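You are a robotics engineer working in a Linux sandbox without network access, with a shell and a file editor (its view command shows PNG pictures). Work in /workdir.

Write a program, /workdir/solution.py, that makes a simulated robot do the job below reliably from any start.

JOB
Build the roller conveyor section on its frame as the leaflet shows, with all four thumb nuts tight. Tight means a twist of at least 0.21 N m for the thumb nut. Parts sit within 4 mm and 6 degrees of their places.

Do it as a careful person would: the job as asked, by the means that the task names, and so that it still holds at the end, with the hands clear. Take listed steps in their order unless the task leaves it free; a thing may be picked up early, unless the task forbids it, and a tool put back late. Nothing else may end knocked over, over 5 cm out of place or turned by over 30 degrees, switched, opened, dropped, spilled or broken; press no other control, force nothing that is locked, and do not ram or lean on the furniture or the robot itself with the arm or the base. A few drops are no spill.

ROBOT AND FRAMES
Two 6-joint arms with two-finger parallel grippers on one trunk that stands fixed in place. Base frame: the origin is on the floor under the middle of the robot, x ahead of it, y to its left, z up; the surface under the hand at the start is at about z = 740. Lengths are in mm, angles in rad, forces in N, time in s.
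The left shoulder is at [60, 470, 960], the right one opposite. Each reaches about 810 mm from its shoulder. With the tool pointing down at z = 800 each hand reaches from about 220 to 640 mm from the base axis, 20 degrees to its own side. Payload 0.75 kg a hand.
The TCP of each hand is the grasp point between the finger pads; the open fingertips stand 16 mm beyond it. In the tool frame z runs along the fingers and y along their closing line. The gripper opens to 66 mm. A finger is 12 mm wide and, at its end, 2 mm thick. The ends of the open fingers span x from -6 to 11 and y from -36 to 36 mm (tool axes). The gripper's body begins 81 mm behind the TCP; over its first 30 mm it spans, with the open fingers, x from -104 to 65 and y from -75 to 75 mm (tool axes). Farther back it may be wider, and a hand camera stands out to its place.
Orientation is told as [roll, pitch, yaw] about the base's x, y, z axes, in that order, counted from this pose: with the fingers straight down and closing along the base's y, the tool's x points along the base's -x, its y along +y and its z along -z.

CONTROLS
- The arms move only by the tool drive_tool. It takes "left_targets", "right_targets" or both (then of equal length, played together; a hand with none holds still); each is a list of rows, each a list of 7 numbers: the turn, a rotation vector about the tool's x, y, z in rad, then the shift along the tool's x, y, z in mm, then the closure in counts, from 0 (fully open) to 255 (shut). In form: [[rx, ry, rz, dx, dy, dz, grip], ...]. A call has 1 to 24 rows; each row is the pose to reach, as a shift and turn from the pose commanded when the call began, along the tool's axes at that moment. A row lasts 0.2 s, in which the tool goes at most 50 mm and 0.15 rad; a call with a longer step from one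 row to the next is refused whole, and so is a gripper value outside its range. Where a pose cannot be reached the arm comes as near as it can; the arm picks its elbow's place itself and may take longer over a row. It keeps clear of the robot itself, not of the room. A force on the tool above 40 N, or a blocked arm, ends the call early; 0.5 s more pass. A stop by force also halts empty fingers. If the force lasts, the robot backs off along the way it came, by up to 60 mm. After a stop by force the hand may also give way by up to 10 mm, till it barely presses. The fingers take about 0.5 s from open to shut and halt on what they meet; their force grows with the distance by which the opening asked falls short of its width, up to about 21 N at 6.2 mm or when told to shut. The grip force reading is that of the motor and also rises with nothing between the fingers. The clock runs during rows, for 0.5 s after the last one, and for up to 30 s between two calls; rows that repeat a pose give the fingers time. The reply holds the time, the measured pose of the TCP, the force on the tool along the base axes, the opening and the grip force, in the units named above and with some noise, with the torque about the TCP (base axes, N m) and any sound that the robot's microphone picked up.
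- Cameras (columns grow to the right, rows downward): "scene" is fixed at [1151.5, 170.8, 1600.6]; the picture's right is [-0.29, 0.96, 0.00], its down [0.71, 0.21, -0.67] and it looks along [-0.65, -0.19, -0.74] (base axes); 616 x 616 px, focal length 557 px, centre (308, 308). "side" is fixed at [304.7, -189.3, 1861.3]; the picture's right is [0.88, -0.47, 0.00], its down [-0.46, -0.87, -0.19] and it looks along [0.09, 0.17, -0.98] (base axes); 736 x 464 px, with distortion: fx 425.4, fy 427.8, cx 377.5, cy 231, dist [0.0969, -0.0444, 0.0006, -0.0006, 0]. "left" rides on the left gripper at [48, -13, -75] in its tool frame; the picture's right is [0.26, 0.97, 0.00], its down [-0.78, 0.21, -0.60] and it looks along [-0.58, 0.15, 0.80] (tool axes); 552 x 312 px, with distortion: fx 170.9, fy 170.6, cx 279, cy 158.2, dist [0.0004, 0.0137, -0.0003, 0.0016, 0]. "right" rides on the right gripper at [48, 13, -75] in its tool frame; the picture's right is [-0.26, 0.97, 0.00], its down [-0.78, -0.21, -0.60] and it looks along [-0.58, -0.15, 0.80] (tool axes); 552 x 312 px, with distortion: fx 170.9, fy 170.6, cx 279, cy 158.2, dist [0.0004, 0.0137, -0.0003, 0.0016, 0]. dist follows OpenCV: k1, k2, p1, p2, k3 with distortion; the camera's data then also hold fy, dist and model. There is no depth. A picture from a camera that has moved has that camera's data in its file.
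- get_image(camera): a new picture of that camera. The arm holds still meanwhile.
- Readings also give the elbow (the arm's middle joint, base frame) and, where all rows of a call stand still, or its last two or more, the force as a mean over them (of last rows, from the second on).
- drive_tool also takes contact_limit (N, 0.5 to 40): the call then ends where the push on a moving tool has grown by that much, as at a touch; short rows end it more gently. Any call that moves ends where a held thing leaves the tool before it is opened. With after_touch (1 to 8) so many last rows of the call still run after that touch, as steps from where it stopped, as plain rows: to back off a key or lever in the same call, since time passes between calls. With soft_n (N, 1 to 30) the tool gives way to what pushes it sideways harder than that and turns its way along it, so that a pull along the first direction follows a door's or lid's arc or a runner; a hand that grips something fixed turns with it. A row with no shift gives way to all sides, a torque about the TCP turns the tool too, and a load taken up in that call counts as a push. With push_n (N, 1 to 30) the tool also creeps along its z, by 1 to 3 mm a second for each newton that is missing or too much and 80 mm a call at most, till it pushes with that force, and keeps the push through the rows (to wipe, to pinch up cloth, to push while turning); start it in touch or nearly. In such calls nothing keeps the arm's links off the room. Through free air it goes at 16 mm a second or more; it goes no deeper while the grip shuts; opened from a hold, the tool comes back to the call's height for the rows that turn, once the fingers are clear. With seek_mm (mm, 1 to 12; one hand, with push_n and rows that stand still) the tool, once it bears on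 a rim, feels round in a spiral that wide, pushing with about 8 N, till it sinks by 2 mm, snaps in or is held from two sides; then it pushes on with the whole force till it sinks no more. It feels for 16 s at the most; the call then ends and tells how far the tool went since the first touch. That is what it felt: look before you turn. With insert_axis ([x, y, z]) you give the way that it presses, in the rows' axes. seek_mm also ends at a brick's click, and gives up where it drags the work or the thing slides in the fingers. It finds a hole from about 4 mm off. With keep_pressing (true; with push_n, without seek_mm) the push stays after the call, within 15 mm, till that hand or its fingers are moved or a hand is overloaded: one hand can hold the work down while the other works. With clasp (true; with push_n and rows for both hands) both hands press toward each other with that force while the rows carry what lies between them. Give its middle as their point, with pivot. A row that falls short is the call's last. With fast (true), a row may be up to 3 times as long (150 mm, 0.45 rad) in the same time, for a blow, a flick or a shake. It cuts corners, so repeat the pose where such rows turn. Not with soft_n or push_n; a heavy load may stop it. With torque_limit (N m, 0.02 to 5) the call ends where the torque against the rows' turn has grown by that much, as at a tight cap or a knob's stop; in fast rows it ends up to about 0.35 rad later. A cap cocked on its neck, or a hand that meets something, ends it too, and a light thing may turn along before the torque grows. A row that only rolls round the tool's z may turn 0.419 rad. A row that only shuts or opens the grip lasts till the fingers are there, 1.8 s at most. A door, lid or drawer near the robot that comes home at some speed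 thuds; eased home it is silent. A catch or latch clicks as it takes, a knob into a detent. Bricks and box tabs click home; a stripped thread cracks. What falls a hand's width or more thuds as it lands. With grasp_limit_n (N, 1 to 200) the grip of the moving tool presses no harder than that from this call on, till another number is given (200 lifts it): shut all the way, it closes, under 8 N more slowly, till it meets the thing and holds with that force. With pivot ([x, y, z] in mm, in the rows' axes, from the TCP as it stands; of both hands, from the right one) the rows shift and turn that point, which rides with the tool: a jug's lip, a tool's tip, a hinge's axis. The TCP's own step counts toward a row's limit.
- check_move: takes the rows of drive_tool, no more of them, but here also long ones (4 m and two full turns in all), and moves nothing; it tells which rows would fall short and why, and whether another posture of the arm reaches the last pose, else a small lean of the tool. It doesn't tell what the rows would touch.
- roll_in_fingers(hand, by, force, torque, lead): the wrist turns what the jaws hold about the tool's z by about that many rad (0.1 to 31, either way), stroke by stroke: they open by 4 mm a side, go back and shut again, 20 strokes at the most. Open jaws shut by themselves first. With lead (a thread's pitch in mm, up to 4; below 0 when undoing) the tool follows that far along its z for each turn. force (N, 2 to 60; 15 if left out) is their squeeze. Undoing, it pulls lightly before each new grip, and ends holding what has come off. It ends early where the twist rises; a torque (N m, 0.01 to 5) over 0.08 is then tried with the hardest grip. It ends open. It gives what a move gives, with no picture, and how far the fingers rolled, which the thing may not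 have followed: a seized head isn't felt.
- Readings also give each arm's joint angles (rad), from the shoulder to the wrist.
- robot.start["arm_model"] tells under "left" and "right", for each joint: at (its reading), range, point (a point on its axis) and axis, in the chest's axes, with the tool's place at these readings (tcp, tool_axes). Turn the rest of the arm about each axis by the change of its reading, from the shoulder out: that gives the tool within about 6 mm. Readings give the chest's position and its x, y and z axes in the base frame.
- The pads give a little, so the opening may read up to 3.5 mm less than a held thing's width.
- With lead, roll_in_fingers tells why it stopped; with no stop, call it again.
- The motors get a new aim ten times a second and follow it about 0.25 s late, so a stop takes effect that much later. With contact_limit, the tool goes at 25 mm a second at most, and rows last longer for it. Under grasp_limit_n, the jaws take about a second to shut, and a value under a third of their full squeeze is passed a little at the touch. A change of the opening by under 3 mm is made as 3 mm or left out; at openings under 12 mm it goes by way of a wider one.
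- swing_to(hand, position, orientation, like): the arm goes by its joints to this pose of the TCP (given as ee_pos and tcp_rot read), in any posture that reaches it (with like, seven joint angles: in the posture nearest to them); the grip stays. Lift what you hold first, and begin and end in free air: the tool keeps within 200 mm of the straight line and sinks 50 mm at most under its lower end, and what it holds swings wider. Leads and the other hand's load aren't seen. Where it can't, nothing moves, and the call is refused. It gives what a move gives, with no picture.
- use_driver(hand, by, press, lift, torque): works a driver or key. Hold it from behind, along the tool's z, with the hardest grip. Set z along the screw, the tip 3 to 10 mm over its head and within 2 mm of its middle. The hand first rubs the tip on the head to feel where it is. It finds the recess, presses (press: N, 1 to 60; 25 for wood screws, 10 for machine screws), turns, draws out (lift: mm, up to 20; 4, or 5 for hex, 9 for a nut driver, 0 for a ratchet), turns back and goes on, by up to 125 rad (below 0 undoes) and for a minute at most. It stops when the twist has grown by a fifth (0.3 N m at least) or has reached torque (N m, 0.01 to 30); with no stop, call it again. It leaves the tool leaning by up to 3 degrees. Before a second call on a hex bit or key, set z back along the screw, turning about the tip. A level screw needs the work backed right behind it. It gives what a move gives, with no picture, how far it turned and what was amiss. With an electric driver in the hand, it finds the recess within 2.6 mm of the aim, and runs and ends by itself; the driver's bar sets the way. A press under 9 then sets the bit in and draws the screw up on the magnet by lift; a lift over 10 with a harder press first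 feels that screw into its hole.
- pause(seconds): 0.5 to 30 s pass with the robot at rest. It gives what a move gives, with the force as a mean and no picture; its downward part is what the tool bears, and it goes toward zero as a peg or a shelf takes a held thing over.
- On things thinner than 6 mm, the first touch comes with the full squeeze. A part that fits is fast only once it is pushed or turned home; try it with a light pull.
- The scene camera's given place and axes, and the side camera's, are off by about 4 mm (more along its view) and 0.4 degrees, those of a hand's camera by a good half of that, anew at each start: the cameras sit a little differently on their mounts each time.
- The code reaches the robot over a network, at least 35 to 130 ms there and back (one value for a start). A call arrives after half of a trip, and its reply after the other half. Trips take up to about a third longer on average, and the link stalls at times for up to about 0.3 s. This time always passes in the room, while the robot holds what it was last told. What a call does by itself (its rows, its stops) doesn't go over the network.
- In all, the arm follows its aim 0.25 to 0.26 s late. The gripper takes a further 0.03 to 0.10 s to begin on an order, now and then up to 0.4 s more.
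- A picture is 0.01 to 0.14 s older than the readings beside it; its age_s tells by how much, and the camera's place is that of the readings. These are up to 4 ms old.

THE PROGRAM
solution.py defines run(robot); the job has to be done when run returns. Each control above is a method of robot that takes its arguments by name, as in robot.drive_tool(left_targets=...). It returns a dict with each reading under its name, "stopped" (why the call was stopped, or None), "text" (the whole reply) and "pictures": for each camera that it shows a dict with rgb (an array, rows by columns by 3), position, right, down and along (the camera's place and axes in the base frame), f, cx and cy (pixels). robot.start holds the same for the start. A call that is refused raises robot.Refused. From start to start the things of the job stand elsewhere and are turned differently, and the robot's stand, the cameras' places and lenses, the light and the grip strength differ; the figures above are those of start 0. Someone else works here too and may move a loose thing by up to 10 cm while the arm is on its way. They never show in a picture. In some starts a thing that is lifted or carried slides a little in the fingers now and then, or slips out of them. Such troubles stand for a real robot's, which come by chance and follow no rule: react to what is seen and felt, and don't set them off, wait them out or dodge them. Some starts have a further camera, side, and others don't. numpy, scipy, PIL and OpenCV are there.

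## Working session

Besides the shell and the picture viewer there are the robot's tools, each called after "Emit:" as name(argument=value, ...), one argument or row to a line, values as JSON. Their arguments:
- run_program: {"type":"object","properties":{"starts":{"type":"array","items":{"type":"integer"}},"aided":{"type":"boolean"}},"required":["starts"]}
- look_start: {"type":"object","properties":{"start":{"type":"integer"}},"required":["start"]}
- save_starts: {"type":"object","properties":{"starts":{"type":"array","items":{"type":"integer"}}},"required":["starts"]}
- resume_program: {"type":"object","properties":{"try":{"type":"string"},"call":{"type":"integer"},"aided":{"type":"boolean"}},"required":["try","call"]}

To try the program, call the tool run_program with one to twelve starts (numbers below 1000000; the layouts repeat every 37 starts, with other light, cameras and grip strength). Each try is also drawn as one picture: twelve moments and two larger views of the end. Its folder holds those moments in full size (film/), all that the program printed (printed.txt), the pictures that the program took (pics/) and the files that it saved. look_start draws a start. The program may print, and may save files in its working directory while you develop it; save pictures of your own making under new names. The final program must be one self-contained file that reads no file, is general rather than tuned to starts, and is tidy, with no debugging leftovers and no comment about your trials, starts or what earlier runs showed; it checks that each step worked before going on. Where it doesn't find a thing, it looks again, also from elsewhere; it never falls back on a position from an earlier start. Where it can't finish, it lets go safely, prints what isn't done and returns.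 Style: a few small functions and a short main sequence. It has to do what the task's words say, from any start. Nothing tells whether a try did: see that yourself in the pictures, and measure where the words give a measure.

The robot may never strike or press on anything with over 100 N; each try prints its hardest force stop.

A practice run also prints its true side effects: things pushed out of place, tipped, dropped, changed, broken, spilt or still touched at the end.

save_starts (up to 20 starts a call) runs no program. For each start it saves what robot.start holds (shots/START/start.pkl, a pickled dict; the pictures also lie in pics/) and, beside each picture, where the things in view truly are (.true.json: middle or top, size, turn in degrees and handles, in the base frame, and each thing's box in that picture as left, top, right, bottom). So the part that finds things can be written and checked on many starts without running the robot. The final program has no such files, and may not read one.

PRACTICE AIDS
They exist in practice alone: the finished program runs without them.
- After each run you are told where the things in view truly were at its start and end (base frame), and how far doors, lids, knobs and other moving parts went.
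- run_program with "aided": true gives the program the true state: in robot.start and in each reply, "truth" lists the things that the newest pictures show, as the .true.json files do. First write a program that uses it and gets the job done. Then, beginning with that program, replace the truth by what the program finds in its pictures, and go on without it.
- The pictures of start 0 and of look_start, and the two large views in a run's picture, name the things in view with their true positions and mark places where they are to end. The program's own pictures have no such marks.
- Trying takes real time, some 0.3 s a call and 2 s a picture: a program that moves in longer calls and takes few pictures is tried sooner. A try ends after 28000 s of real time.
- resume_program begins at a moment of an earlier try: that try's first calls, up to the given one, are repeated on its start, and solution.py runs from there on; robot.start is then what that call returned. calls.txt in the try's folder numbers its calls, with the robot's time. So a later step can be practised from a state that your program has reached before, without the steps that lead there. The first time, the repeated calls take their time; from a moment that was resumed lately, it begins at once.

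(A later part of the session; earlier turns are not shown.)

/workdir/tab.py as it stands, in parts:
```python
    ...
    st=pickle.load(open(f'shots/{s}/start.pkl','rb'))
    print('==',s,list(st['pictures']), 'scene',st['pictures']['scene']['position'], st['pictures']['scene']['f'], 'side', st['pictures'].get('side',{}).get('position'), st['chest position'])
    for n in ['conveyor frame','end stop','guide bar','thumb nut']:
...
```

View /workdir/v/a.png

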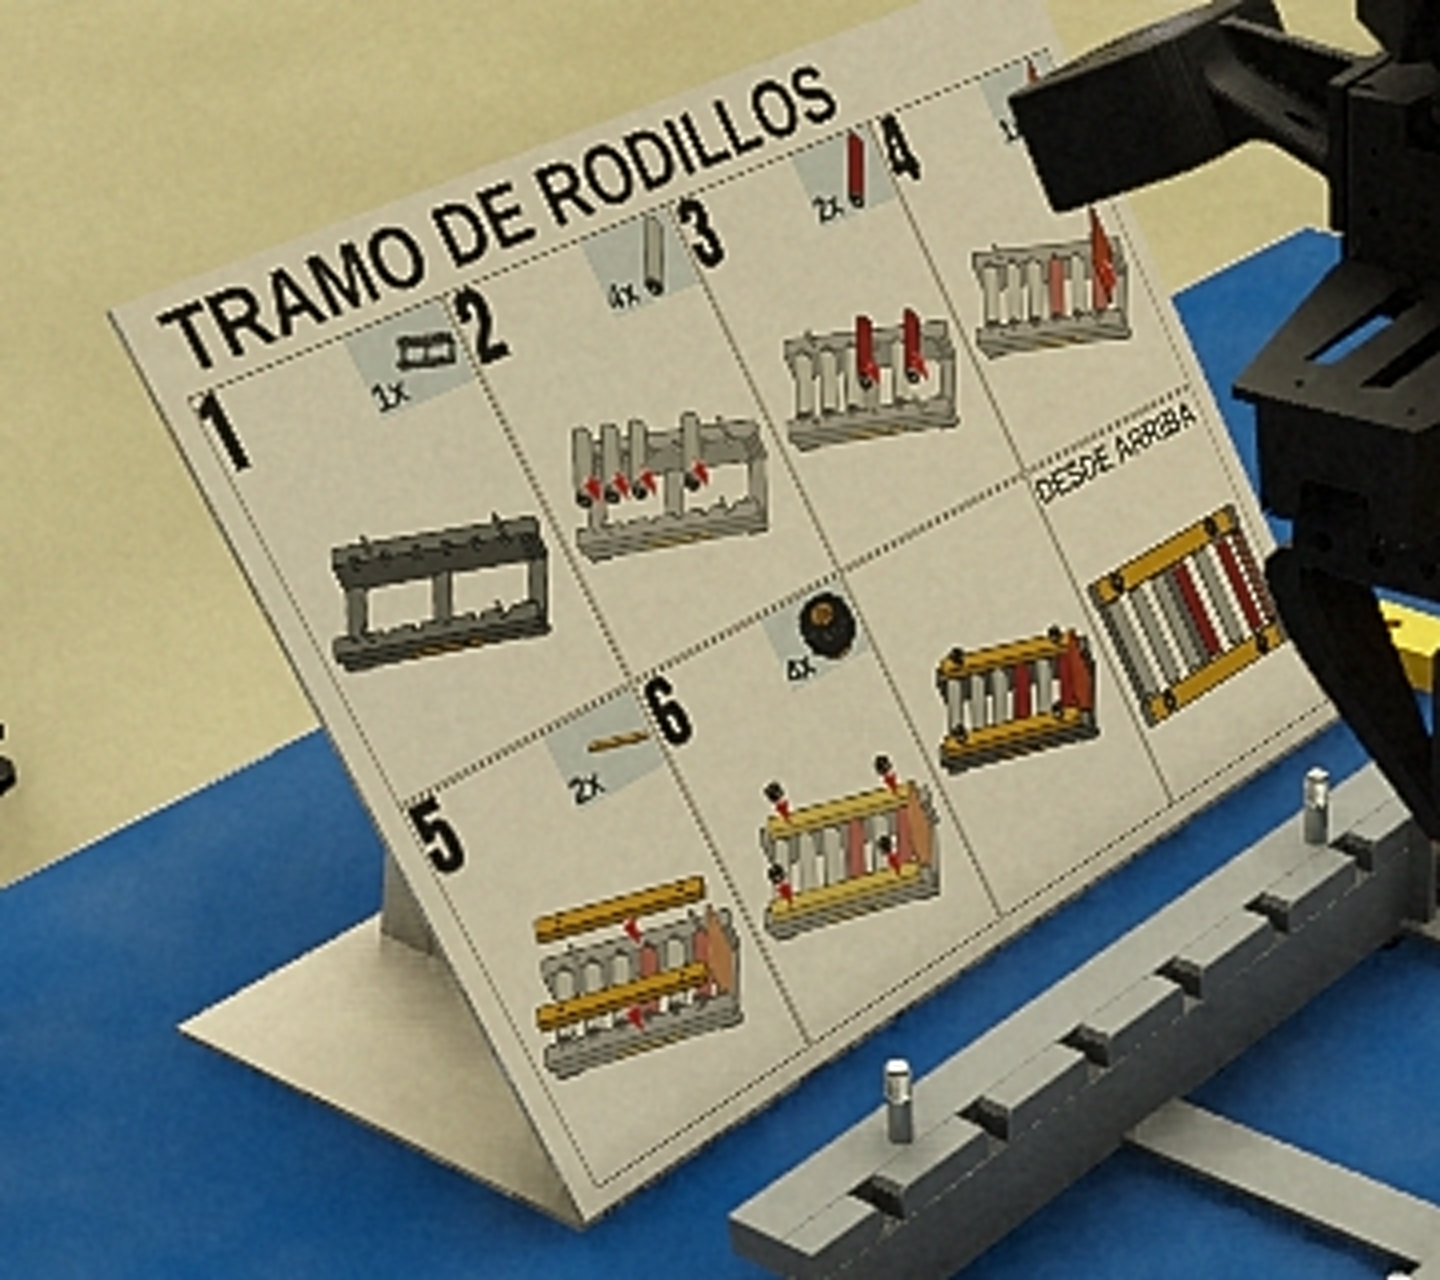

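View /workdir/v/b.png

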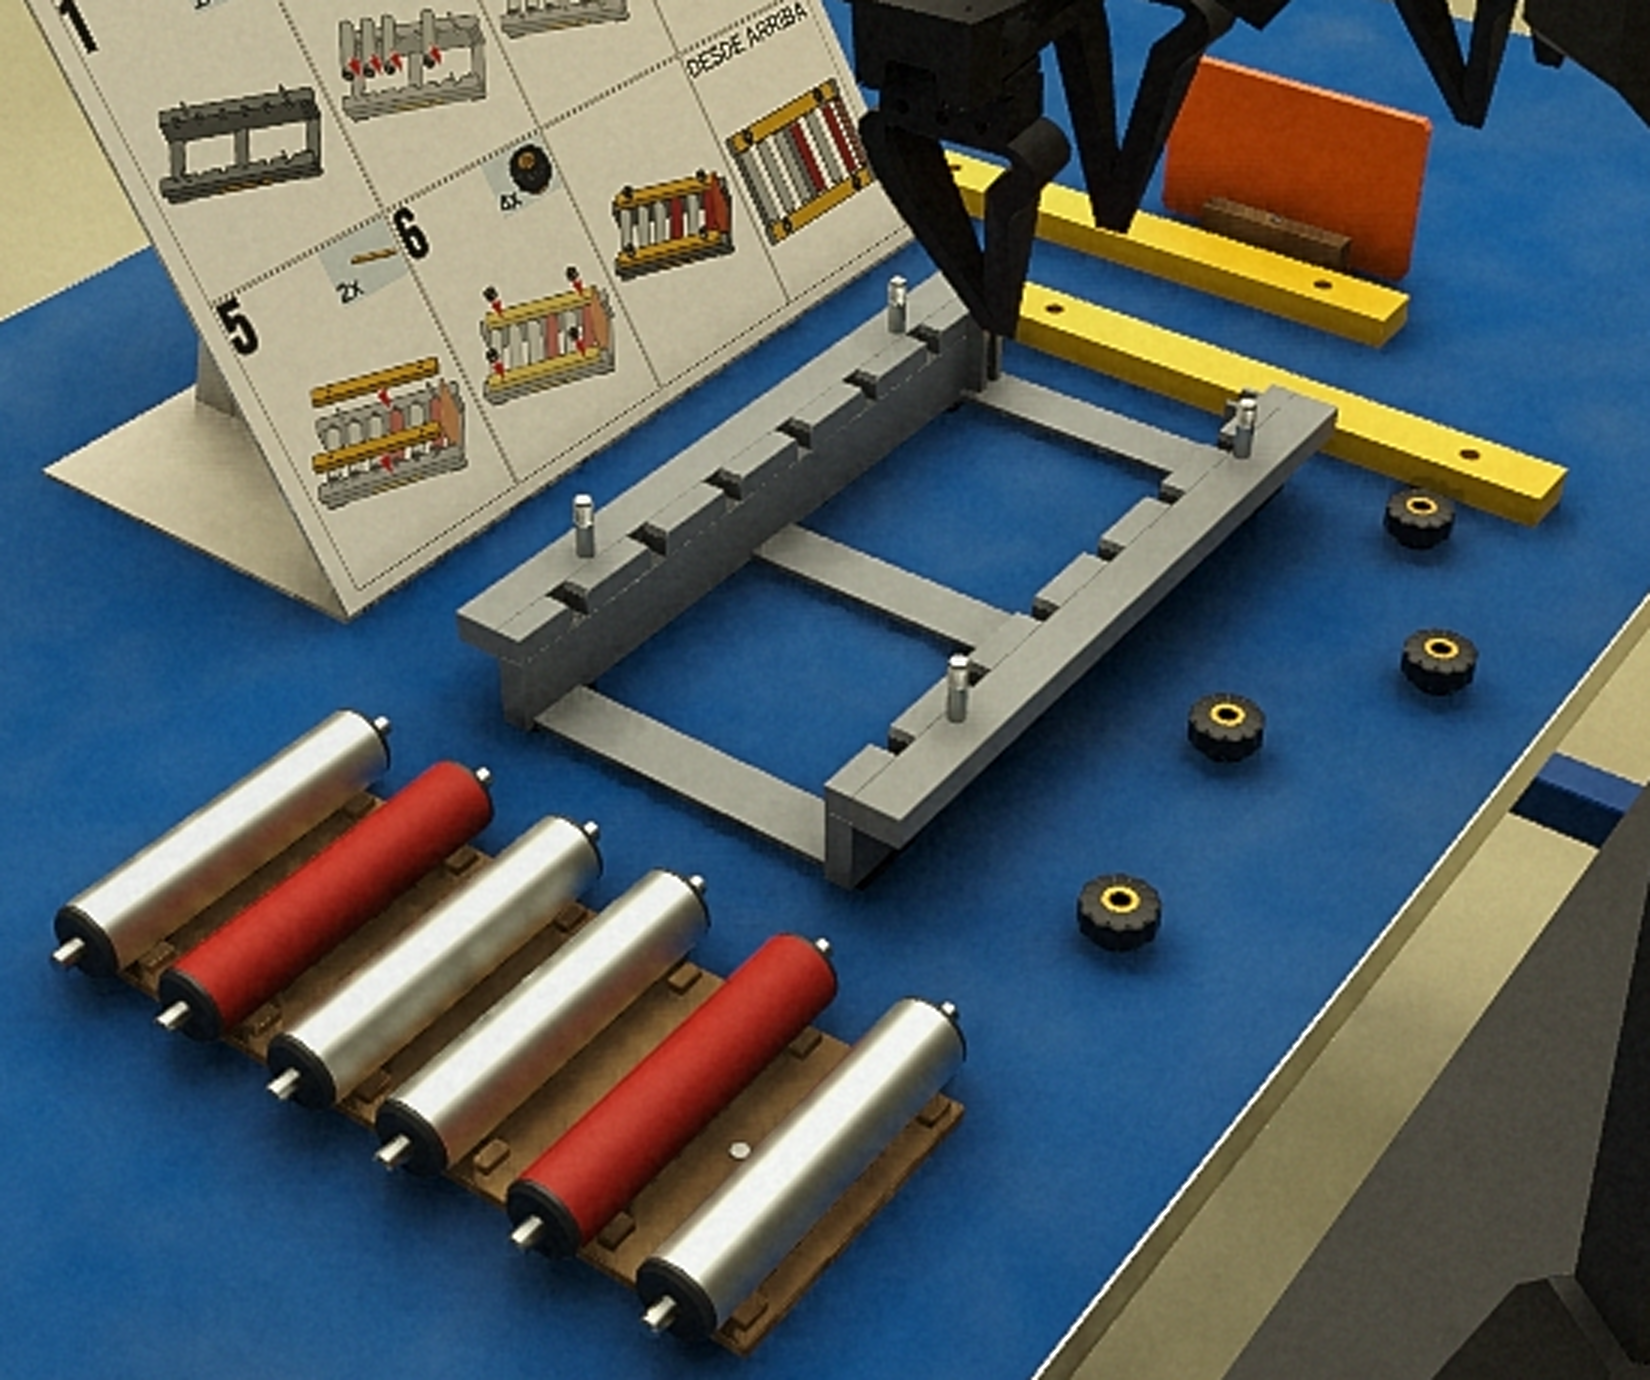

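```bash
cd /workdir; cat > dev.py <<'E'
import cv2,numpy as np,pickle,json,glob
def load(s): return pickle.load(open(f'/workdir/shots/{s}/start.pkl','rb'))
def truth(s):
    T={}
    for f in glob.glob(f'/workdir/shots/{s}/pics/*.true.json'):
        for t in json.load(open(f))['things']: T[(t['name'],tuple(t['centre']))]=t
    return list(T.values())
def frame_xy(s):
    e=[t for t in truth(s) if t['name']=='end stop'][0]['centre']
    return np.array([e[0]-20,e[1]+365.])
def proj(p,P):
    P=np.asarray(P,float); d=P-np.array(p['position'])
    x=d@np.array(p['right']); y=d@np.array(p['down']); z=d@np.array(p['along'])
    x=x/z;y=y/z
    if 'dist' in p:
        k1,k2,p1,p2,k3=p['dist']; r2=x*x+y*y; f=1+k1*r2+k2*r2*r2+k3*r2**3
        x,y=x*f+2*p1*x*y+p2*(r2+2*x*x), y*f+p1*(r2+2*y*y)+2*p2*x*y
    return np.stack([p['f']*x+p['cx'],p.get('fy',p['f'])*y+p['cy']],-1)
def warp(p,o,u,v,w,h):
    U,V=np.meshgrid(np.arange(w),np.arange(h))
    P=np.array(o)+U[...,None]*np.array(u)+V[...,None]*np.array(v)
    m=proj(p,P).astype(np.float32)-0.5
    return cv2.remap(p['rgb'],m[...,0],m[...,1],cv2.INTER_CUBIC)
E
python3 - <<'E'
from dev import *
ims=[]
for s in range(37):
    st=load(s); fx,fy=frame_xy(s)
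    best=None
    for c in ['scene','side']:
        p=st['pictures'][c]
        cen=np.array([fx+280,fy,870]); n=np.array([-0.82,0,0.57])
        d=p['position']-cen; r=np.linalg.norm(d); q=(d@n)/r*p['f']/r
        uv=proj(p,cen+[-50,-100,-70])
        if not(0<uv[0]<p['rgb'].shape[1] and 0<uv[1]<p['rgb'].shape[0]): q*=0.1
        if best is None or q>best[0]: best=(q,p)
    p=best[1]
    im=warp(p,[fx+380,fy+330,1010],[0,-1.8,0],np.array([-0.574,0,-0.819])*1.8,370,210)[:,:,::-1].copy()
    cv2.putText(im,str(s),(5,20),0,0.7,(0,0,255),2)
    ims.append(im)
ims+= [ims[0]*0]*3
cv2.imwrite('v/a.png',np.vstack([np.hstack(ims[i*5:i*5+5]) for i in range(8)]))
E
```

```text
(no output)
```

View /workdir/v/a.png

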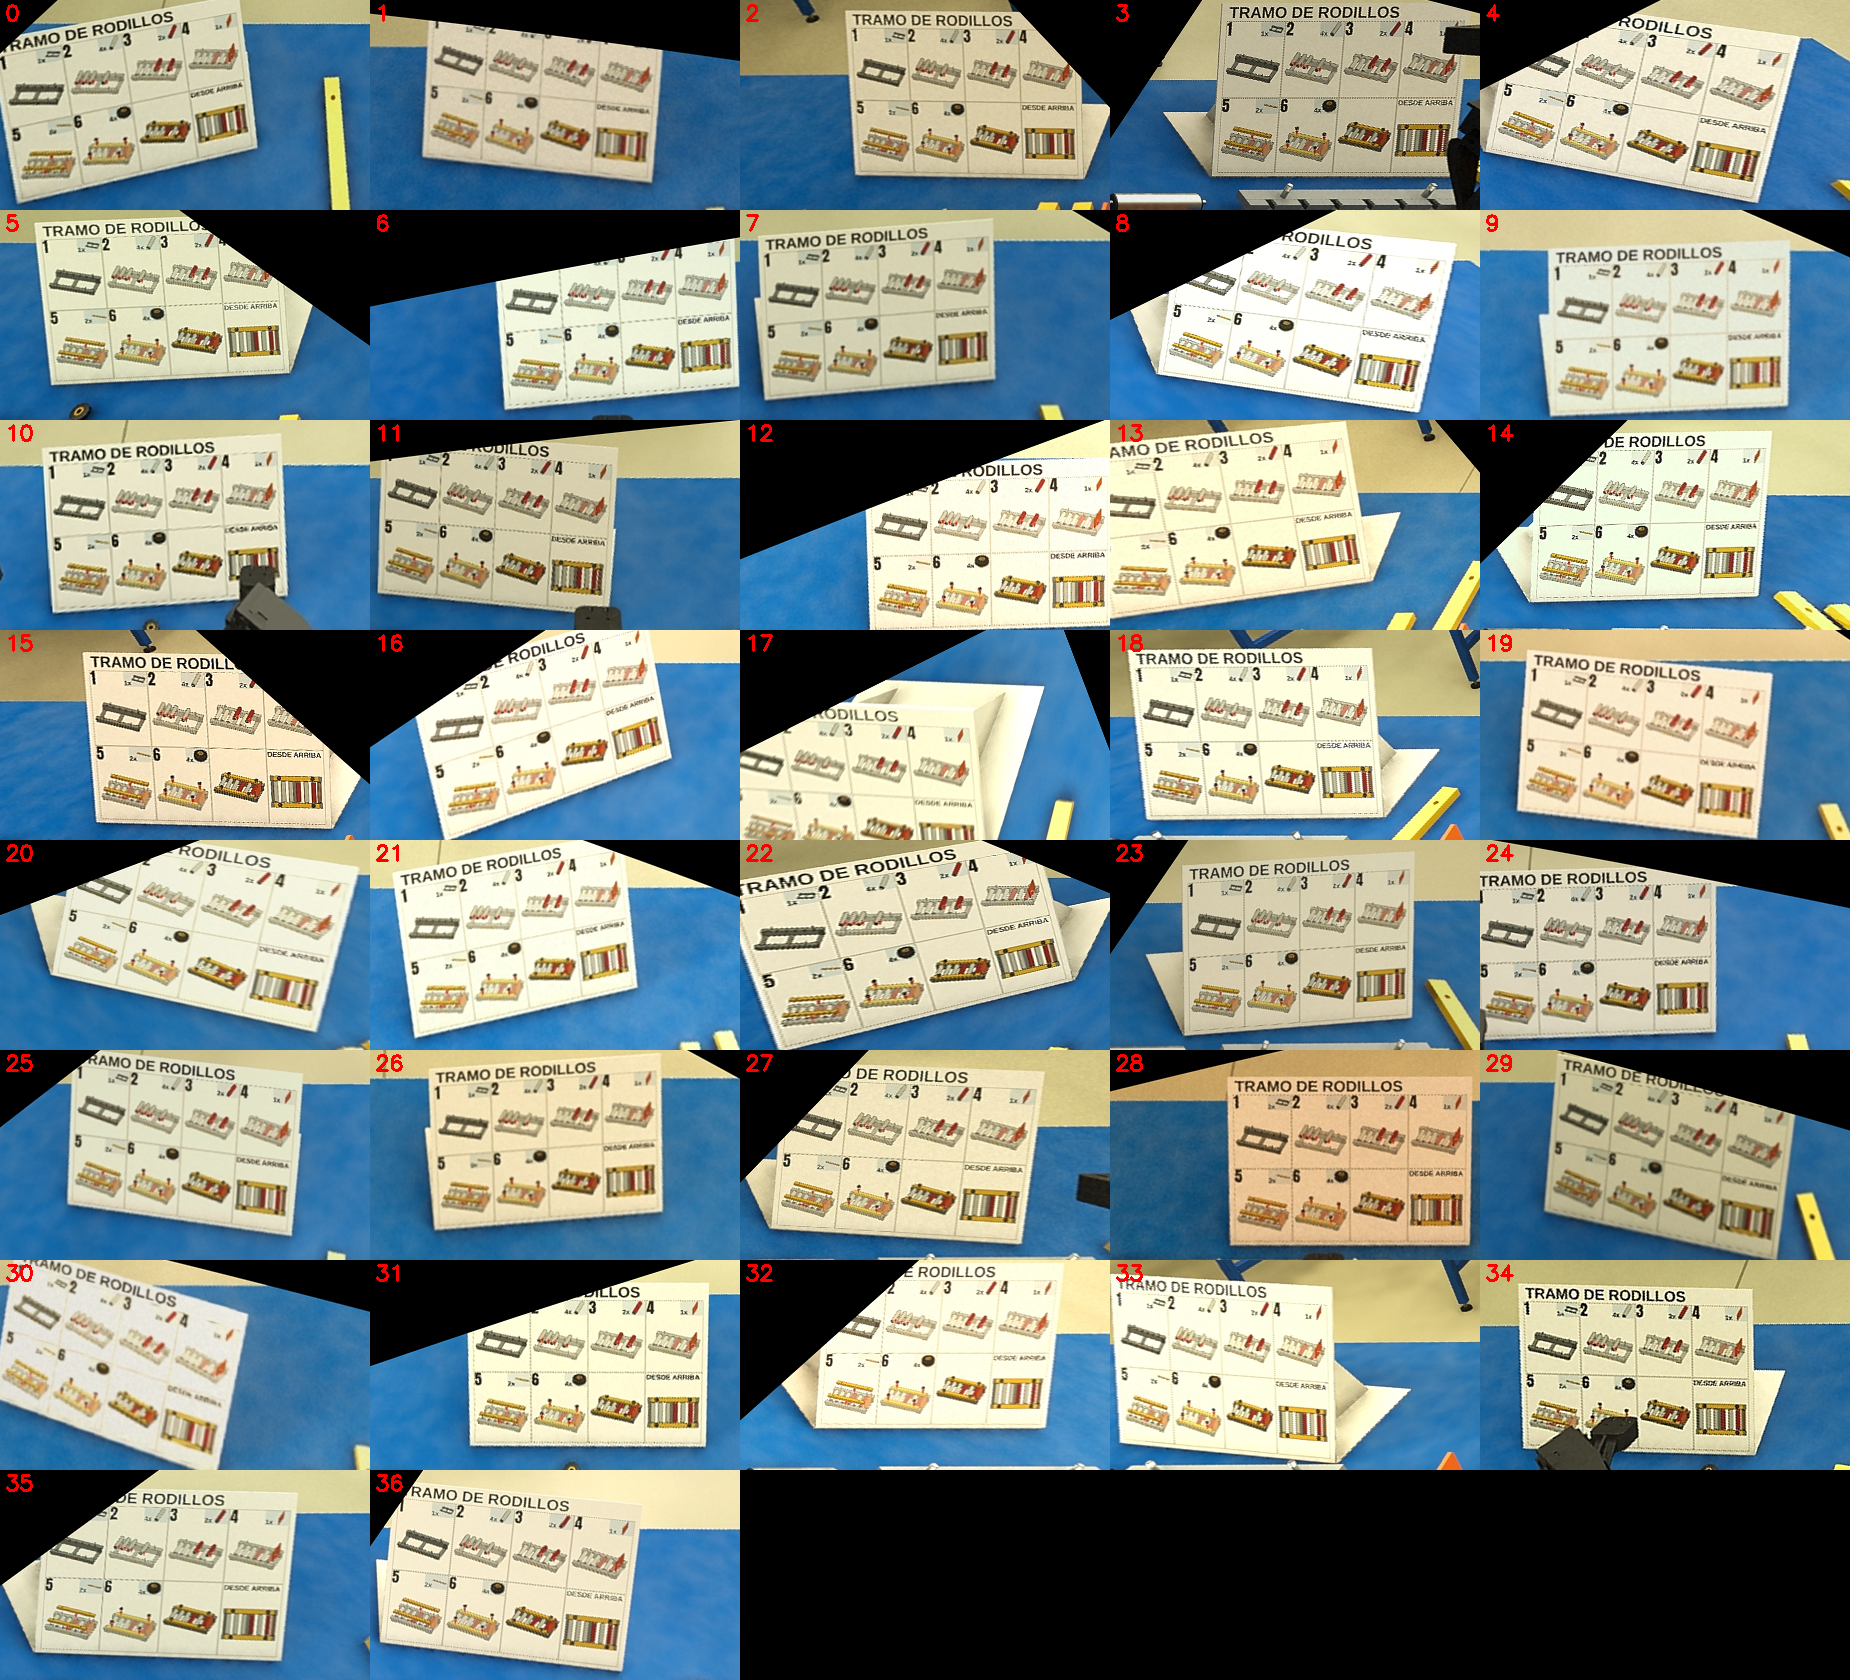

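```bash
cd /workdir; cat > kin.py <<'E'
import numpy as np
from scipy.spatial.transform import Rotation as Rot
R0=np.diag([-1.,1,-1])
def rpy2R(r): return Rot.from_euler('xyz',r).as_matrix()@R0
def R2rpy(R): return Rot.from_matrix(R@R0).as_euler('xyz')
def rv(v): return Rot.from_rotvec(v).as_matrix()
def fk_model(m,q):
    R=np.eye(3);t=np.zeros(3)
    for i in range(7):
        a=np.array(m['axis'][i]); 
        if not a.any(): continue
        a=a/np.linalg.norm(a); p=np.array(m['point'][i])
        Ri=rv(a*(q[i]-m['at'][i])); t=t+R@(p-Ri@p); R=R@Ri
    return R@np.array(m['tcp'])+t+[0,0,960], R@np.array(m['tool_axes']).T
def zero_model(m):
    R=np.eye(3);t=np.zeros(3);out=[]
    for i in range(7):
        a=np.array(m['axis'][i]); 
        if not a.any(): continue
        a=a/np.linalg.norm(a); p=np.array(m['point'][i])
        out.append((R@p+t,R@a))
        Ri=rv(a*(0-m['at'][i])); t=t+R@(p-Ri@p); R=R@Ri
    return out,R@np.array(m['tcp'])+t,R@np.array(m['tool_axes']).T
E
python3 - <<'E'
from dev import *; from kin import *
np.set_printoptions(precision=3,suppress=True,linewidth=150)
for s in [0,1,7]:
  st=load(s)
  for h in ['left','right']:
    o,t,R=zero_model(st['arm_model'][h])
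    print(s,h,[ (p.round(1).tolist(),a.round(2).tolist()) for p,a in o],t,R.round(3).tolist())
    p=st['pictures'][h]; Rt=rpy2R(st[h+'_tcp_rot'])
    print('  cam',Rt.T@(p['position']-st[h+'_ee_pos']),(Rt.T@np.array([p['right'],p['down'],p['along']]).T).T.ravel(),p['f'],p['fy'],p['cx'],p['cy'],p['dist'],p['rgb'].shape)
for s in range(0,40,3):
    st=load(s)
    for h in ['left','right']:
        p=st['pictures'][h]; Rt=rpy2R(st[h+'_tcp_rot'])
        print(s,h,Rt.T@(p['position']-st[h+'_ee_pos']),Rt.T@p['along'],p['f'],p['rgb'].shape,st[h+'_ee_pos'])
E
```

```text
0 left [([60.0, 470.0, -48.0], [0.0, 0.0, -1.0]), ([60.0, 470.0, -0.0], [0.0, 1.0, 0.0]), ([119.5, 470.0, 300.0], [0.0, 1.0, 0.0]), ([119.5, 470.0, 500.0], [0.0, 0.0, -1.0]), ([119.5, 470.0, 600.0], [-0.0, 1.0, -0.0]), ([119.4, 470.0, 704.7], [0.0, 0.0, -1.0])] [119.297 469.974 799.68 ] [[1.0, 0.001, -0.001], [-0.001, 1.0, -0.0], [0.001, 0.0, 1.0]]
  cam [ 47.503 -12.366 -75.458] [ 0.256  0.967 -0.    -0.776  0.205 -0.597 -0.577  0.153  0.802] 170.9 170.6 279.0 158.2 [ 0.     0.014 -0.     0.002  0.   ] (312, 552, 3)
0 right [([60.0, -470.0, -48.1], [0.0, 0.0, 1.0]), ([60.0, -470.0, 0.0], [-0.0, 1.0, 0.0]), ([119.6, -470.0, 300.0], [-0.0, 1.0, 0.0]), ([119.5, -470.0, 500.0], [-0.0, -0.0, 1.0]), ([119.6, -469.9, 600.0], [0.0, 1.0, -0.0]), ([119.6, -470.0, 704.7], [0.0, -0.0, 1.0])] [ 119.538 -469.954  799.75 ] [[1.0, -0.001, -0.001], [0.001, 1.0, -0.0], [0.001, 0.0, 1.0]]
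  cam [ 48.293  13.005 -74.325] [-0.256  0.967 -0.    -0.776 -0.206 -0.596 -0.577 -0.152  0.803] 170.9 170.6 279.0 158.2 [ 0.     0.014 -0.     0.002  0.   ] (312, 552, 3)
1 left [([60.0, 470.0, -48.1], [0.0, 0.0, -1.0]), ([60.0, 470.0, 0.0], [-0.0, 1.0, 0.0]), ([119.5, 470.0, 300.0], [-0.0, 1.0, 0.0]), ([119.6, 470.0, 500.1], [-0.0, 0.0, -1.0]), ([119.6, 470.0, 600.0], [0.0, 1.0, -0.0]), ([119.6, 470.0, 704.7], [-0.0, -0.0, -1.0])] [119.475 470.05  799.704] [[1.0, 0.001, -0.001], [-0.001, 1.0, 0.0], [0.001, -0.0, 1.0]]
  cam [ 47.439 -12.615 -75.114] [ 0.256  0.967 -0.001 -0.775  0.205 -0.597 -0.577  0.153  0.802] 170.9 170.6 279.0 158.2 [ 0.     0.014 -0.     0.002  0.   ] (312, 552, 3)
1 right [([60.0, -470.0, -48.0], [0.0, 0.0, 1.0]), ([60.0, -470.0, -0.0], [-0.0, 1.0, 0.0]), ([119.6, -470.0, 300.0], [-0.0, 1.0, -0.0]), ([119.6, -470.0, 500.0], [0.0, 0.0, 1.0]), ([119.6, -470.0, 599.9], [-0.0, 1.0, -0.0]), ([119.6, -470.0, 704.6], [0.0, 0.0, 1.0])] [ 119.606 -470.024  799.64 ] [[1.0, -0.001, -0.001], [0.001, 1.0, 0.0], [0.001, -0.0, 1.0]]
  cam [ 48.268  13.411 -74.135] [-0.256  0.967 -0.001 -0.775 -0.206 -0.597 -0.577 -0.152  0.802] 170.9 170.6 279.0 158.2 [ 0.     0.014 -0.     0.002  0.   ] (312, 552, 3)
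7 left [([60.0, 470.0, -48.0], [0.0, 0.0, -1.0]), ([60.0, 470.0, 0.0], [0.0, 1.0, 0.0]), ([119.5, 470.0, 300.0], [0.0, 1.0, 0.0]), ([119.5, 470.0, 500.0], [0.0, 0.0, -1.0]), ([119.5, 470.0, 600.0], [-0.0, 1.0, 0.0]), ([119.5, 470.0, 704.8], [0.0, -0.0, -1.0])] [119.477 470.014 799.834] [[1.0, 0.001, -0.001], [-0.001, 1.0, 0.0], [0.001, -0.0, 1.0]]
  cam [ 47.627 -12.923 -75.288] [ 0.256  0.967  0.002 -0.775  0.207 -0.598 -0.578  0.151  0.802] 170.9 170.6 279.0 158.2 [ 0.     0.014 -0.     0.002  0.   ] (312, 552, 3)
7 right [([60.0, -470.0, -48.1], [0.0, 0.0, 1.0]), ([60.0, -470.0, -0.0], [0.0, 1.0, 0.0]), ([119.5, -470.1, 300.0], [0.0, 1.0, -0.0]), ([119.6, -470.0, 500.1], [-0.0, 0.0, 1.0]), ([119.6, -470.0, 600.1], [0.0, 1.0, 0.0]), ([119.7, -470.0, 704.8], [-0.0, -0.0, 1.0])] [ 119.597 -469.928  799.781] [[1.0, -0.001, -0.001], [0.001, 1.0, -0.0], [0.001, -0.0, 1.0]]
  cam [ 46.571  12.558 -74.297] [-0.256  0.967  0.001 -0.775 -0.205 -0.598 -0.578 -0.154  0.801] 170.9 170.6 279.0 158.2 [ 0.     0.014 -0.     0.002  0.   ] (312, 552, 3)
0 left [ 47.503 -12.366 -75.458] [-0.577  0.153  0.802] 170.9 (312, 552, 3) [333.6, 252.9, 1028.1]
0 right [ 48.293  13.005 -74.325] [-0.577 -0.152  0.803] 170.9 (312, 552, 3) [351.2, -41.1, 971.3]
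3 left [ 47.054 -12.614 -75.496] [-0.577  0.153  0.803] 170.9 (312, 552, 3) [356.1, 219.6, 1029.8]
3 right [ 47.893  13.426 -74.39 ] [-0.577 -0.154  0.802] 170.9 (312, 552, 3) [341.0, -95.7, 972.7]
6 left [ 47.992 -12.376 -75.286] [-0.576  0.15   0.803] 170.9 (312, 552, 3) [360.0, 213.1, 1031.9]
6 right [ 48.096  11.653 -74.285] [-0.576 -0.154  0.803] 170.9 (312, 552, 3) [336.1, -110.2, 1001.3]
9 left [ 47.676 -12.372 -75.303] [-0.578  0.152  0.802] 170.9 (312, 552, 3) [267.6, 112.9, 1074.1]
9 right [ 48.492  12.756 -74.094] [-0.578 -0.155  0.801] 170.9 (312, 552, 3) [342.2, -89.8, 973.0]
12 left [ 47.499 -12.519 -75.074] [-0.575  0.155  0.803] 170.9 (312, 552, 3) [261.1, 126.0, 1074.8]
12 right [ 48.496  12.127 -74.375] [-0.577 -0.151  0.802] 170.9 (312, 552, 3) [282.0, -67.7, 1049.4]
15 left [ 47.78  -12.374 -75.41 ] [-0.578  0.154  0.802] 170.9 (312, 552, 3) [376.4, 331.7, 1077.8]
15 right [ 48.171  12.283 -74.3  ] [-0.577 -0.151  0.803] 170.9 (312, 552, 3) [285.7, -49.4, 1061.9]
18 left [ 47.814 -12.471 -75.182] [-0.577  0.153  0.802] 170.9 (312, 552, 3) [312.0, 167.9, 1090.1]
18 right [ 47.391  13.376 -74.066] [-0.578 -0.152  0.802] 170.9 (312, 552, 3) [329.6, -129.8, 1058.6]
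21 left [ 47.7   -12.893 -75.173] [-0.576  0.154  0.803] 170.9 (312, 552, 3) [328.6, 133.0, 1028.7]
21 right [ 47.143  13.124 -74.4  ] [-0.577 -0.153  0.802] 170.9 (312, 552, 3) [362.3, -209.6, 1057.2]
24 left [ 47.793 -12.297 -75.157] [-0.576  0.153  0.803] 170.9 (312, 552, 3) [461.7, 380.3, 1027.8]
24 right [ 47.796  11.859 -74.132] [-0.576 -0.153  0.803] 170.9 (312, 552, 3) [284.3, -56.6, 1053.6]
27 left [ 47.554 -13.016 -75.541] [-0.576  0.153  0.803] 170.9 (312, 552, 3) [440.2, 251.2, 998.3]
27 right [ 46.966  13.588 -73.934] [-0.577 -0.152  0.803] 170.9 (312, 552, 3) [336.8, -109.0, 1018.0]
30 left [ 47.153 -13.045 -75.553] [-0.576  0.153  0.803] 170.9 (312, 552, 3) [334.3, 117.7, 1025.6]
30 right [ 47.137  14.053 -74.023] [-0.577 -0.151  0.803] 170.9 (312, 552, 3) [378.8, -176.6, 999.1]
33 left [ 47.714 -12.22  -75.307] [-0.577  0.152  0.802] 170.9 (312, 552, 3) [316.5, 159.6, 1040.4]
33 right [ 48.764  12.037 -73.675] [-0.577 -0.152  0.802] 170.9 (312, 552, 3) [331.9, -123.0, 1049.8]
36 left [ 47.15  -12.818 -75.097] [-0.577  0.152  0.803] 170.9 (312, 552, 3) [334.1, 116.1, 997.1]
36 right [ 48.118  13.381 -74.171] [-0.576 -0.154  0.803] 170.9 (312, 552, 3) [369.3, -195.5, 1016.1]
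39 left [ 47.75  -12.693 -75.266] [-0.576  0.152  0.803] 170.9 (312, 552, 3) [334.5, 117.3, 1054.7]
39 right [ 47.57   11.851 -74.344] [-0.577 -0.155  0.802] 170.9 (312, 552, 3) [339.4, -98.7, 1003.6]
```

```bash
cd /workdir; cat > solution.py <<'E'
import sys,os,pickle,time
sys.path.insert(0,'/workdir')
import numpy as np
from kin import *
def run(robot):
    print(os.getcwd(), [m for m in dir(robot) if not m.startswith('_')])
    log=[]
    def call(n,**k):
        t=time.time()
        try: r=getattr(robot,n)(**k)
        except robot.Refused as e:
            print(n,k,'REFUSED',e); return None
        log.append((n,k,r)); print('>>',n,k,round(time.time()-t,2),list(r.get('pictures',{})))
        if len(log)<7: print(r['text'], list(r))
        else: print([r.get(x) for x in ['clock','left_ee_pos','left_tcp_rot','right_ee_pos','right_tcp_rot']])
        return r
    call('swing_to',hand='right',position=[330,-330,1000],orientation=[0,0,0])
    call('swing_to',hand='left',position=[380,150,900],orientation=[0,0,0])
    call('get_image',camera='left')
    call('drive_tool',left_targets=[[0,0,0,0,0,30,0]])
    call('check_move',left_targets=[[0,0,0,-300,0,0,0]])
    call('pause',seconds=1)
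    call('get_image',camera='scene')
    for p,o in [([400,130,850],[0,0,0]),([420,50,850],[0,0,0]),([520,130,850],[0,0,0]),([480,160,850],[0,0,-1.57]),([460,260,850],[0,0,-1.57]),([400,340,850],[0,0,-1.57]),([400,340,850],[0,0,0])]:
        call('swing_to',hand='left',position=p,orientation=o)
        call('get_image',camera='left')
    call('swing_to',hand='left',position=[330,330,1000],orientation=[0,0,0])
    for p,o in [([400,-60,850],[0,0,0]),([520,-90,850],[0,0,0]),([480,-60,850],[0,0,1.57]),([430,-110,830],[0,0,0.8]),([500,-100,830],[0,0,-0.8]),([440,-280,880],[0,0,0]),([500,-380,880],[0,0,1.57]),([330,-85,790],[0,0,0])]:
        call('swing_to',hand='right',position=p,orientation=o)
        call('get_image',camera='right')
    pickle.dump(log,open('log.pkl','wb'))
E
```

```text
(no output)
```

Emit:
run_program(
  starts=[3],
  aided=true,
)

```text
start 3: the program ran to its end; ended at 34 s after 38 calls; force stops 0; side effects: none; picture: runs/004_start3/film.png
truly, at the start (base frame, mm): steel roller middle [343.0, 345.0, 761.0], turned 0.0 degrees; steel roller middle [451.0, 345.0, 761.0], turned 180.0 degrees; steel roller middle [499.0, 345.0, 761.0], turned 0.0 degrees; brake roller middle [395.0, 345.0, 761.0], turned 0.0 degrees; steel roller middle [603.0, 345.0, 761.0], turned 0.0 degrees; brake roller middle [551.0, 345.0, 761.0], turned 0.0 degrees; end stop middle [520.0, -315.0, 789.0], turned -90.0 degrees; guide bar middle [459.0, -168.0, 748.0], turned -1.0 degrees; guide bar middle [584.0, -268.0, 748.0], turned 0.0 degrees; thumb nut middle [349.0, -114.0, 748.0], turned -140.0 degrees; thumb nut middle [327.0, 179.0, 748.0], turned -138.0 degrees; thumb nut middle [347.0, 64.0, 748.0], turned 86.0 degrees; thumb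 nut middle [298.0, -25.0, 748.0], turned -43.0 degrees; conveyor frame middle [500.0, 50.0, 777.0], turned -90.0 degrees
truly, at the end (base frame, mm): steel roller middle [343.0, 345.0, 761.0], turned 0.0 degrees; steel roller middle [451.0, 345.0, 761.0], turned 180.0 degrees; steel roller middle [499.0, 345.0, 761.0], turned 0.0 degrees; brake roller middle [395.0, 345.0, 761.0], turned 0.0 degrees; steel roller middle [603.0, 345.0, 761.0], turned 0.0 degrees; brake roller middle [551.0, 345.0, 761.0], turned 0.0 degrees; end stop middle [519.0, -318.0, 789.0], turned -90.0 degrees; guide bar middle [459.0, -168.0, 748.0], turned -1.0 degrees; guide bar middle [584.0, -268.0, 748.0], turned 0.0 degrees; thumb nut middle [349.0, -114.0, 748.0], turned -140.0 degrees; thumb nut middle [327.0, 179.0, 748.0], turned -138.0 degrees; thumb nut middle [347.0, 64.0, 748.0], turned 86.0 degrees; thumb nut middle [298.0, -25.0, 748.0], turned -43.0 degrees; conveyor frame middle [500.0, 50.0, 777.0], turned -90.0 degrees; conveyor leaflet middle [776.0, -3.0, 873.0], turned -90.0 degrees
.9], [-0.014, 0.026, -0.002]]
>> get_image {'camera': 'left'} 0.71 ['left']
[None, None, None, None, None]
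>> swing_to {'hand': 'left', 'position': [330, 330, 1000], 'orientation': [0, 0, 0]} 0.45 []
[17.3, [329.0, 331.6, 987.6], [0.017, 0.033, -0.002], [329.2, -330.0, 992.0], [-0.014, 0.026, -0.002]]
>> swing_to {'hand': 'right', 'position': [400, -60, 850], 'orientation': [0, 0, 0]} 1.02 []
[19.1, [328.9, 331.4, 988.8], [0.017, 0.032, -0.002], [397.7, -65.1, 843.7], [-0.017, 0.016, -0.002]]
>> get_image {'camera': 'right'} 0.71 ['right']
[None, None, None, None, None]
>> swing_to {'hand': 'right', 'position': [520, -90, 850], 'orientation': [0, 0, 0]} 0.58 []
[20.9, [329.2, 331.1, 989.3], [0.017, 0.03, -0.002], [516.8, -90.6, 841.2], [-0.011, 0.014, -0.002]]
>> get_image {'camera': 'right'} 0.75 ['right']
[None, None, None, None, None]
>> swing_to {'hand': 'right', 'position': [480, -60, 850], 'orientation': [0, 0, 1.57]} 0.65 []
[22.9, [329.4, 331.0, 989.7], [0.016, 0.03, -0.003], [476.5, -67.2, 818.6], [0.037, 0.039, 1.56]]
>> get_image {'camera': 'right'} 0.85 ['right']
[None, None, None, None, None]
>> swing_to {'hand': 'right', 'position': [430, -110, 830], 'orientation': [0, 0, 0.8]} 0.62 []
[24.5, [329.6, 330.8, 990.1], [0.016, 0.028, -0.003], [425.0, -114.7, 805.3], [0.002, 0.049, 0.807]]
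>> get_image {'camera': 'right'} 0.67 ['right']
[None, None, None, None, None]
>> swing_to {'hand': 'right', 'position': [500, -100, 830], 'orientation': [0, 0, -0.8]} 0.77 []
[26.6, [329.5, 330.8, 990.2], [0.016, 0.026, -0.004], [496.2, -101.3, 821.7], [-0.016, 0.001, -0.792]]
>> get_image {'camera': 'right'} 0.69 ['right']
[None, None, None, None, None]
>> swing_to {'hand': 'right', 'position': [440, -280, 880], 'orientation': [0, 0, 0]} 0.73 []
[28.5, [329.5, 330.7, 990.6], [0.014, 0.026, -0.004], [436.4, -280.6, 863.0], [-0.021, 0.04, -0.004]]
>> get_image {'camera': 'right'} 0.86 ['right']
[None, None, None, None, None]
>> swing_to {'hand': 'right', 'position': [500, -380, 880], 'orientation': [0, 0, 1.57]} 0.77 []
[30.7, [329.6, 330.3, 991.1], [0.014, 0.025, -0.004], [496.2, -379.4, 874.9], [0.014, 0.002, 1.573]]
>> get_image {'camera': 'right'} 0.68 ['right']
[None, None, None, None, None]
>> swing_to {'hand': 'right', 'position': [330, -85, 790], 'orientation': [0, 0, 0]} 1.06 []
[33.4, [329.6, 330.3, 991.5], [0.014, 0.025, -0.004], [328.9, -90.5, 785.8], [-0.012, 0.01, 0.0]]
>> get_image {'camera': 'right'} 0.72 ['right']
[None, None, None, None, None]
```

```bash
cd /workdir; ls runs/004_start3 runs/004_start3/*/ | head -70; head -c 6000 runs/004_start3/printed.txt; head -5 runs/004_start3/calls.txt
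```

```text
runs/004_start3:
calls.txt
film
film.png
log.pkl
pics
printed.txt
solution.py

runs/004_start3/film/:
00_0s.png
01_5s.png
02_5s.png
03_5s.png
04_11s.png
05_11s.png
06_17s.png
07_17s.png
08_23s.png
09_28s.png
10_28s.png
11_34s.png

runs/004_start3/pics/:
000_left.json
000_left.png
000_right.json
000_right.png
000_scene.json
000_scene.png
000_side.json
000_side.png
003_left.json
003_left.png
008_scene.json
008_scene.png
010_left.json
010_left.png
012_left.json
012_left.png
014_left.json
014_left.png
017_left.json
017_left.png
019_left.json
019_left.png
021_left.json
021_left.png
023_left.json
023_left.png
027_right.json
027_right.png
029_right.json
029_right.png
032_right.json
032_right.png
034_right.json
034_right.png
036_right.json
036_right.png
039_right.json
039_right.png
041_right.json
041_right.png
043_right.json
043_right.png
/workdir/runs/004_start3 ['Refused', 'start']
>> swing_to {'hand': 'right', 'position': [330, -330, 1000], 'orientation': [0, 0, 0]} 0.57 []
clock: 1.5
left_ee_pos: [356.4, 219.9, 1029.9]
left_tcp_rot: [0.011, 0.007, -0.002]
left_wrist_force: [-1.0, 1.8, -0.8]
left_moment: [-0.09, -0.06, 0.0]
left_gripper_width: 66.0
left_gripper_force: 0.1
left_joint angles: [0.703, 0.106, 0.0, 1.538, -0.003, 1.51, 0.7]
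left_elbow: [129.9, 411.0, 1252.0]
right_ee_pos: [329.9, -328.0, 992.0]
right_tcp_rot: [-0.014, 0.028, 0.0]
right_wrist_force: [8.3, 4.8, 1.7]
right_moment: [-0.07, 0.28, -0.01]
right_gripper_width: 66.0
right_gripper_force: 0.1
right_joint angles: [0.483, -0.127, 0.0, 1.946, 0.0, 1.356, 0.483]
right_elbow: [78.1, -460.0, 1265.1]
chest position: [0.1, 0.0, 960.0]
chest axes: [[1.0, 0.0, 0.0], [0.0, 1.0, 0.0], [0.0, 0.0, 1.0]] ['stopped', 'text', 'clock', 'left_ee_pos', 'left_tcp_rot', 'left_wrist_force', 'left_moment', 'left_gripper_width', 'left_gripper_force', 'left_joint angles', 'left_elbow', 'right_ee_pos', 'right_tcp_rot', 'right_wrist_force', 'right_moment', 'right_gripper_width', 'right_gripper_force', 'right_joint angles', 'right_elbow', 'chest position', 'chest axes', 'truth', 'pictures']
>> swing_to {'hand': 'left', 'position': [380, 150, 900], 'orientation': [0, 0, 0]} 0.4 []
clock: 2.7
left_ee_pos: [379.8, 152.9, 898.6]
left_tcp_rot: [0.009, 0.006, 0.0]
left_wrist_force: [1.2, 1.1, 3.4]
left_moment: [0.12, 0.18, 0.03]
left_gripper_width: 66.0
left_gripper_force: 0.0
left_joint angles: [0.782, 0.412, 0.0, 1.545, -0.002, 1.196, 0.782]
left_elbow: [184.0, 347.0, 1211.1]
right_ee_pos: [329.7, -328.8, 991.5]
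right_tcp_rot: [-0.016, 0.03, -0.002]
right_wrist_force: [8.3, 5.8, 2.2]
right_moment: [-0.1, 0.26, -0.05]
right_gripper_width: 66.0
right_gripper_force: 0.2
right_joint angles: [0.482, -0.129, 0.0, 1.95, 0.0, 1.356, 0.482]
right_elbow: [78.1, -460.9, 1265.0]
chest position: [0.1, 0.0, 960.0]
chest axes: [[1.0, 0.0, 0.0], [0.0, 1.0, 0.0], [0.0, 0.0, 1.0]] ['stopped', 'text', 'clock', 'left_ee_pos', 'left_tcp_rot', 'left_wrist_force', 'left_moment', 'left_gripper_width', 'left_gripper_force', 'left_joint angles', 'left_elbow', 'right_ee_pos', 'right_tcp_rot', 'right_wrist_force', 'right_moment', 'right_gripper_width', 'right_gripper_force', 'right_joint angles', 'right_elbow', 'chest position', 'chest axes', 'truth', 'pictures']
>> get_image {'camera': 'left'} 0.63 ['left']
taken ['stopped', 'text', 'taken', 'truth', 'pictures']
>> drive_tool {'left_targets': [[0, 0, 0, 0, 0, 30, 0]]} 0.31 []
clock: 3.6
left_ee_pos: [380.6, 151.3, 870.2]
left_tcp_rot: [0.007, 0.004, 0.002]
left_wrist_force: [2.3, -2.0, 3.4]
left_moment: [0.12, 0.17, -0.01]
left_gripper_width: 66.0
left_gripper_force: 0.1
left_joint angles: [0.784, 0.454, 0.0, 1.578, -0.002, 1.119, 0.785]
left_elbow: [190.9, 339.1, 1203.0]
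right_ee_pos: [329.6, -328.9, 991.5]
right_tcp_rot: [-0.016, 0.03, -0.002]
right_wrist_force: [6.7, 4.6, 1.7]
right_moment: [-0.07, 0.28, -0.01]
right_gripper_width: 66.0
right_gripper_force: 0.0
right_joint angles: [0.482, -0.131, 0.0, 1.951, 0.0, 1.354, 0.482]
right_elbow: [78.1, -460.9, 1265.0]
left joints allow a turn about the tool's z of: [3.84, -2.269]
chest position: [0.1, 0.0, 960.0]
chest axes: [[1.0, 0.0, 0.0], [0.0, 1.0, 0.0], [0.0, 0.0, 1.0]] ['stopped', 'text', 'clock', 'left_ee_pos', 'left_tcp_rot', 'left_wrist_force', 'left_moment', 'left_gripper_width', 'left_gripper_force', 'left_joint angles', 'left_elbow', 'right_ee_pos', 'right_tcp_rot', 'right_wrist_force', 'right_moment', 'right_gripper_width', 'right_gripper_force', 'right_joint angles', 'right_elbow', "left joints allow a turn about the tool's z of", 'chest position', 'chest axes', 'truth', 'pictures']
>> check_move {'left_targets': [[0, 0, 0, -300, 0, 0, 0]]} 0.11 []
left hand would fall short: row 1 (row 1: joint 2 at its end (1 is at the shoulder); short by 117.0 mm and 0.0 rad; no clear posture reaches the last pose from here) ['stopped', 'text', 'left hand would fall short', 'truth', 'pictures']
>> pause {'seconds': 1} 0.41 []
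clock: 5.3
left_ee_pos: [380.3, 151.2, 868.3]
left_tcp_rot: [0.009, 0.006, 0.002]
left_wrist_force: [2.1, 0.4, 4.4]
left_mean force: [1.6, -1.13, 3.75]
left_moment: [0.13, 0.18, -0.02]
left_gripper_width: 66.0
left_gripper_force: 0.1
left_joint angles: [0.784, 0.457, 0.0, 1.58, -0.002, 1.115, 0.785]
left_elbow: [192.0, 339.0, 1202.9]
right_ee_pos: [329.5, -329.1, 991.5]
right_tcp_rot: [-0.016, 0.03, -0.002]
right_wrist_force: [7.0, 3.7, 1.7]
right_mean force: [7.27, 4.63, 1.39]
right_moment: [-0.08, 0.25, -0.04]
right_gripper_width: 66.0
right_gripper_force: 0.1
right_joint angles: [0.482, -0.131, 0.0, 1.951, 0.0, 1.354, 0.482]
right_elbow: [78.1, -460.9, 1265.0]
chest position: [0.1, 0.0, 960.0]
chest axes: [[1.0, 0.0, 0.0], [0.0, 1.0, 0.0], [0.0, 0.0, 1.0]] ['stopped', 'text', 'clock', 'left_ee_pos', 'left_tcp_rot', 'left_wrist_force', 'left_mean force', 'left_moment', 'left_gripper_width', 'left_gripper_force', 'left_joint angles', 'left_elbow', 'right_ee_pos', 'right_tcp_rot', 'right_wrist_force', 'right_mean force', 'right_moment', 'right_gripper_width', 'right_gripper_force', 'right_joint angles', 'right_elbow', 'chest position', 'chest axes', 'truth', 'pictures']
>> get_image {'camera': 'scene'} 1.19 ['scene']
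[None, None, None, None, None]
>> swing_to {'hand': 'left', 'position': [400, 130, 850], 'orientation': [0, 0, 0]} 0.38 []
[6.4, [396.8, 134.3, 844.0], [0.014, 0.011, 0.002], [329.5, -329.2, 991.5], [-0.016, 0.03, -0.002]]
>> get_image {'camera': 'left'} 0.69 ['left']
[None, None, None, None, None]
>> swing_to {'hand': 'left', 'position': [420, 50, 850], 'orientation': [0, 0, 0]} 0.47 []
[7.8, [418.0, 54.3, 842.5], [0.016, 0.011, 0.0], [329.4, -329.3, 991.5], [-0.016, 0.028, -0.002]]
>> get_image {'camera': 'left'} 0.73 ['left']
[None, None, None, None, None]
>> swing_to {'hand': 'left', 'position': [520, 130, 850], 'orientation': [0, 0, 0]} 0.45 []
[9.0, [515.8, 131.4, 841.6],1 1.5 s swing_to
2 2.7 s swing_to
3 2.8 s get_image
4 3.6 s drive_tool
5 3.7 s check_move
```

```bash
cd /workdir; cat > mont.py <<'E'
import sys,cv2,numpy as np,os
# mont.py out cols scale files...
out,cols,s=sys.argv[1],int(sys.argv[2]),float(sys.argv[3]); ims=[]
for f in sys.argv[4:]:
    im=cv2.resize(cv2.imread(f),None,fx=s,fy=s,interpolation=cv2.INTER_CUBIC if s>1 else cv2.INTER_AREA)
    cv2.putText(im,os.path.basename(f)[:-4],(5,18),0,0.6,(255,0,255),2); ims.append(im)
h=max(i.shape[0] for i in ims); w=max(i.shape[1] for i in ims)
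ims=[np.pad(i,((0,h-i.shape[0]),(0,w-i.shape[1]),(0,0))) for i in ims]
while len(ims)%cols: ims.append(ims[0]*0)
cv2.imwrite(out,np.vstack([np.hstack(ims[i:i+cols]) for i in range(0,len(ims),cols)]))
E
cd runs/004_start3/pics; python3 ../../../mont.py /workdir/v/a.png 2 1.7 010_left.png 014_left.png 017_left.png 021_left.png 027_right.png 032_right.png 034_right.png 043_right.png
```

```text
(no output)
```

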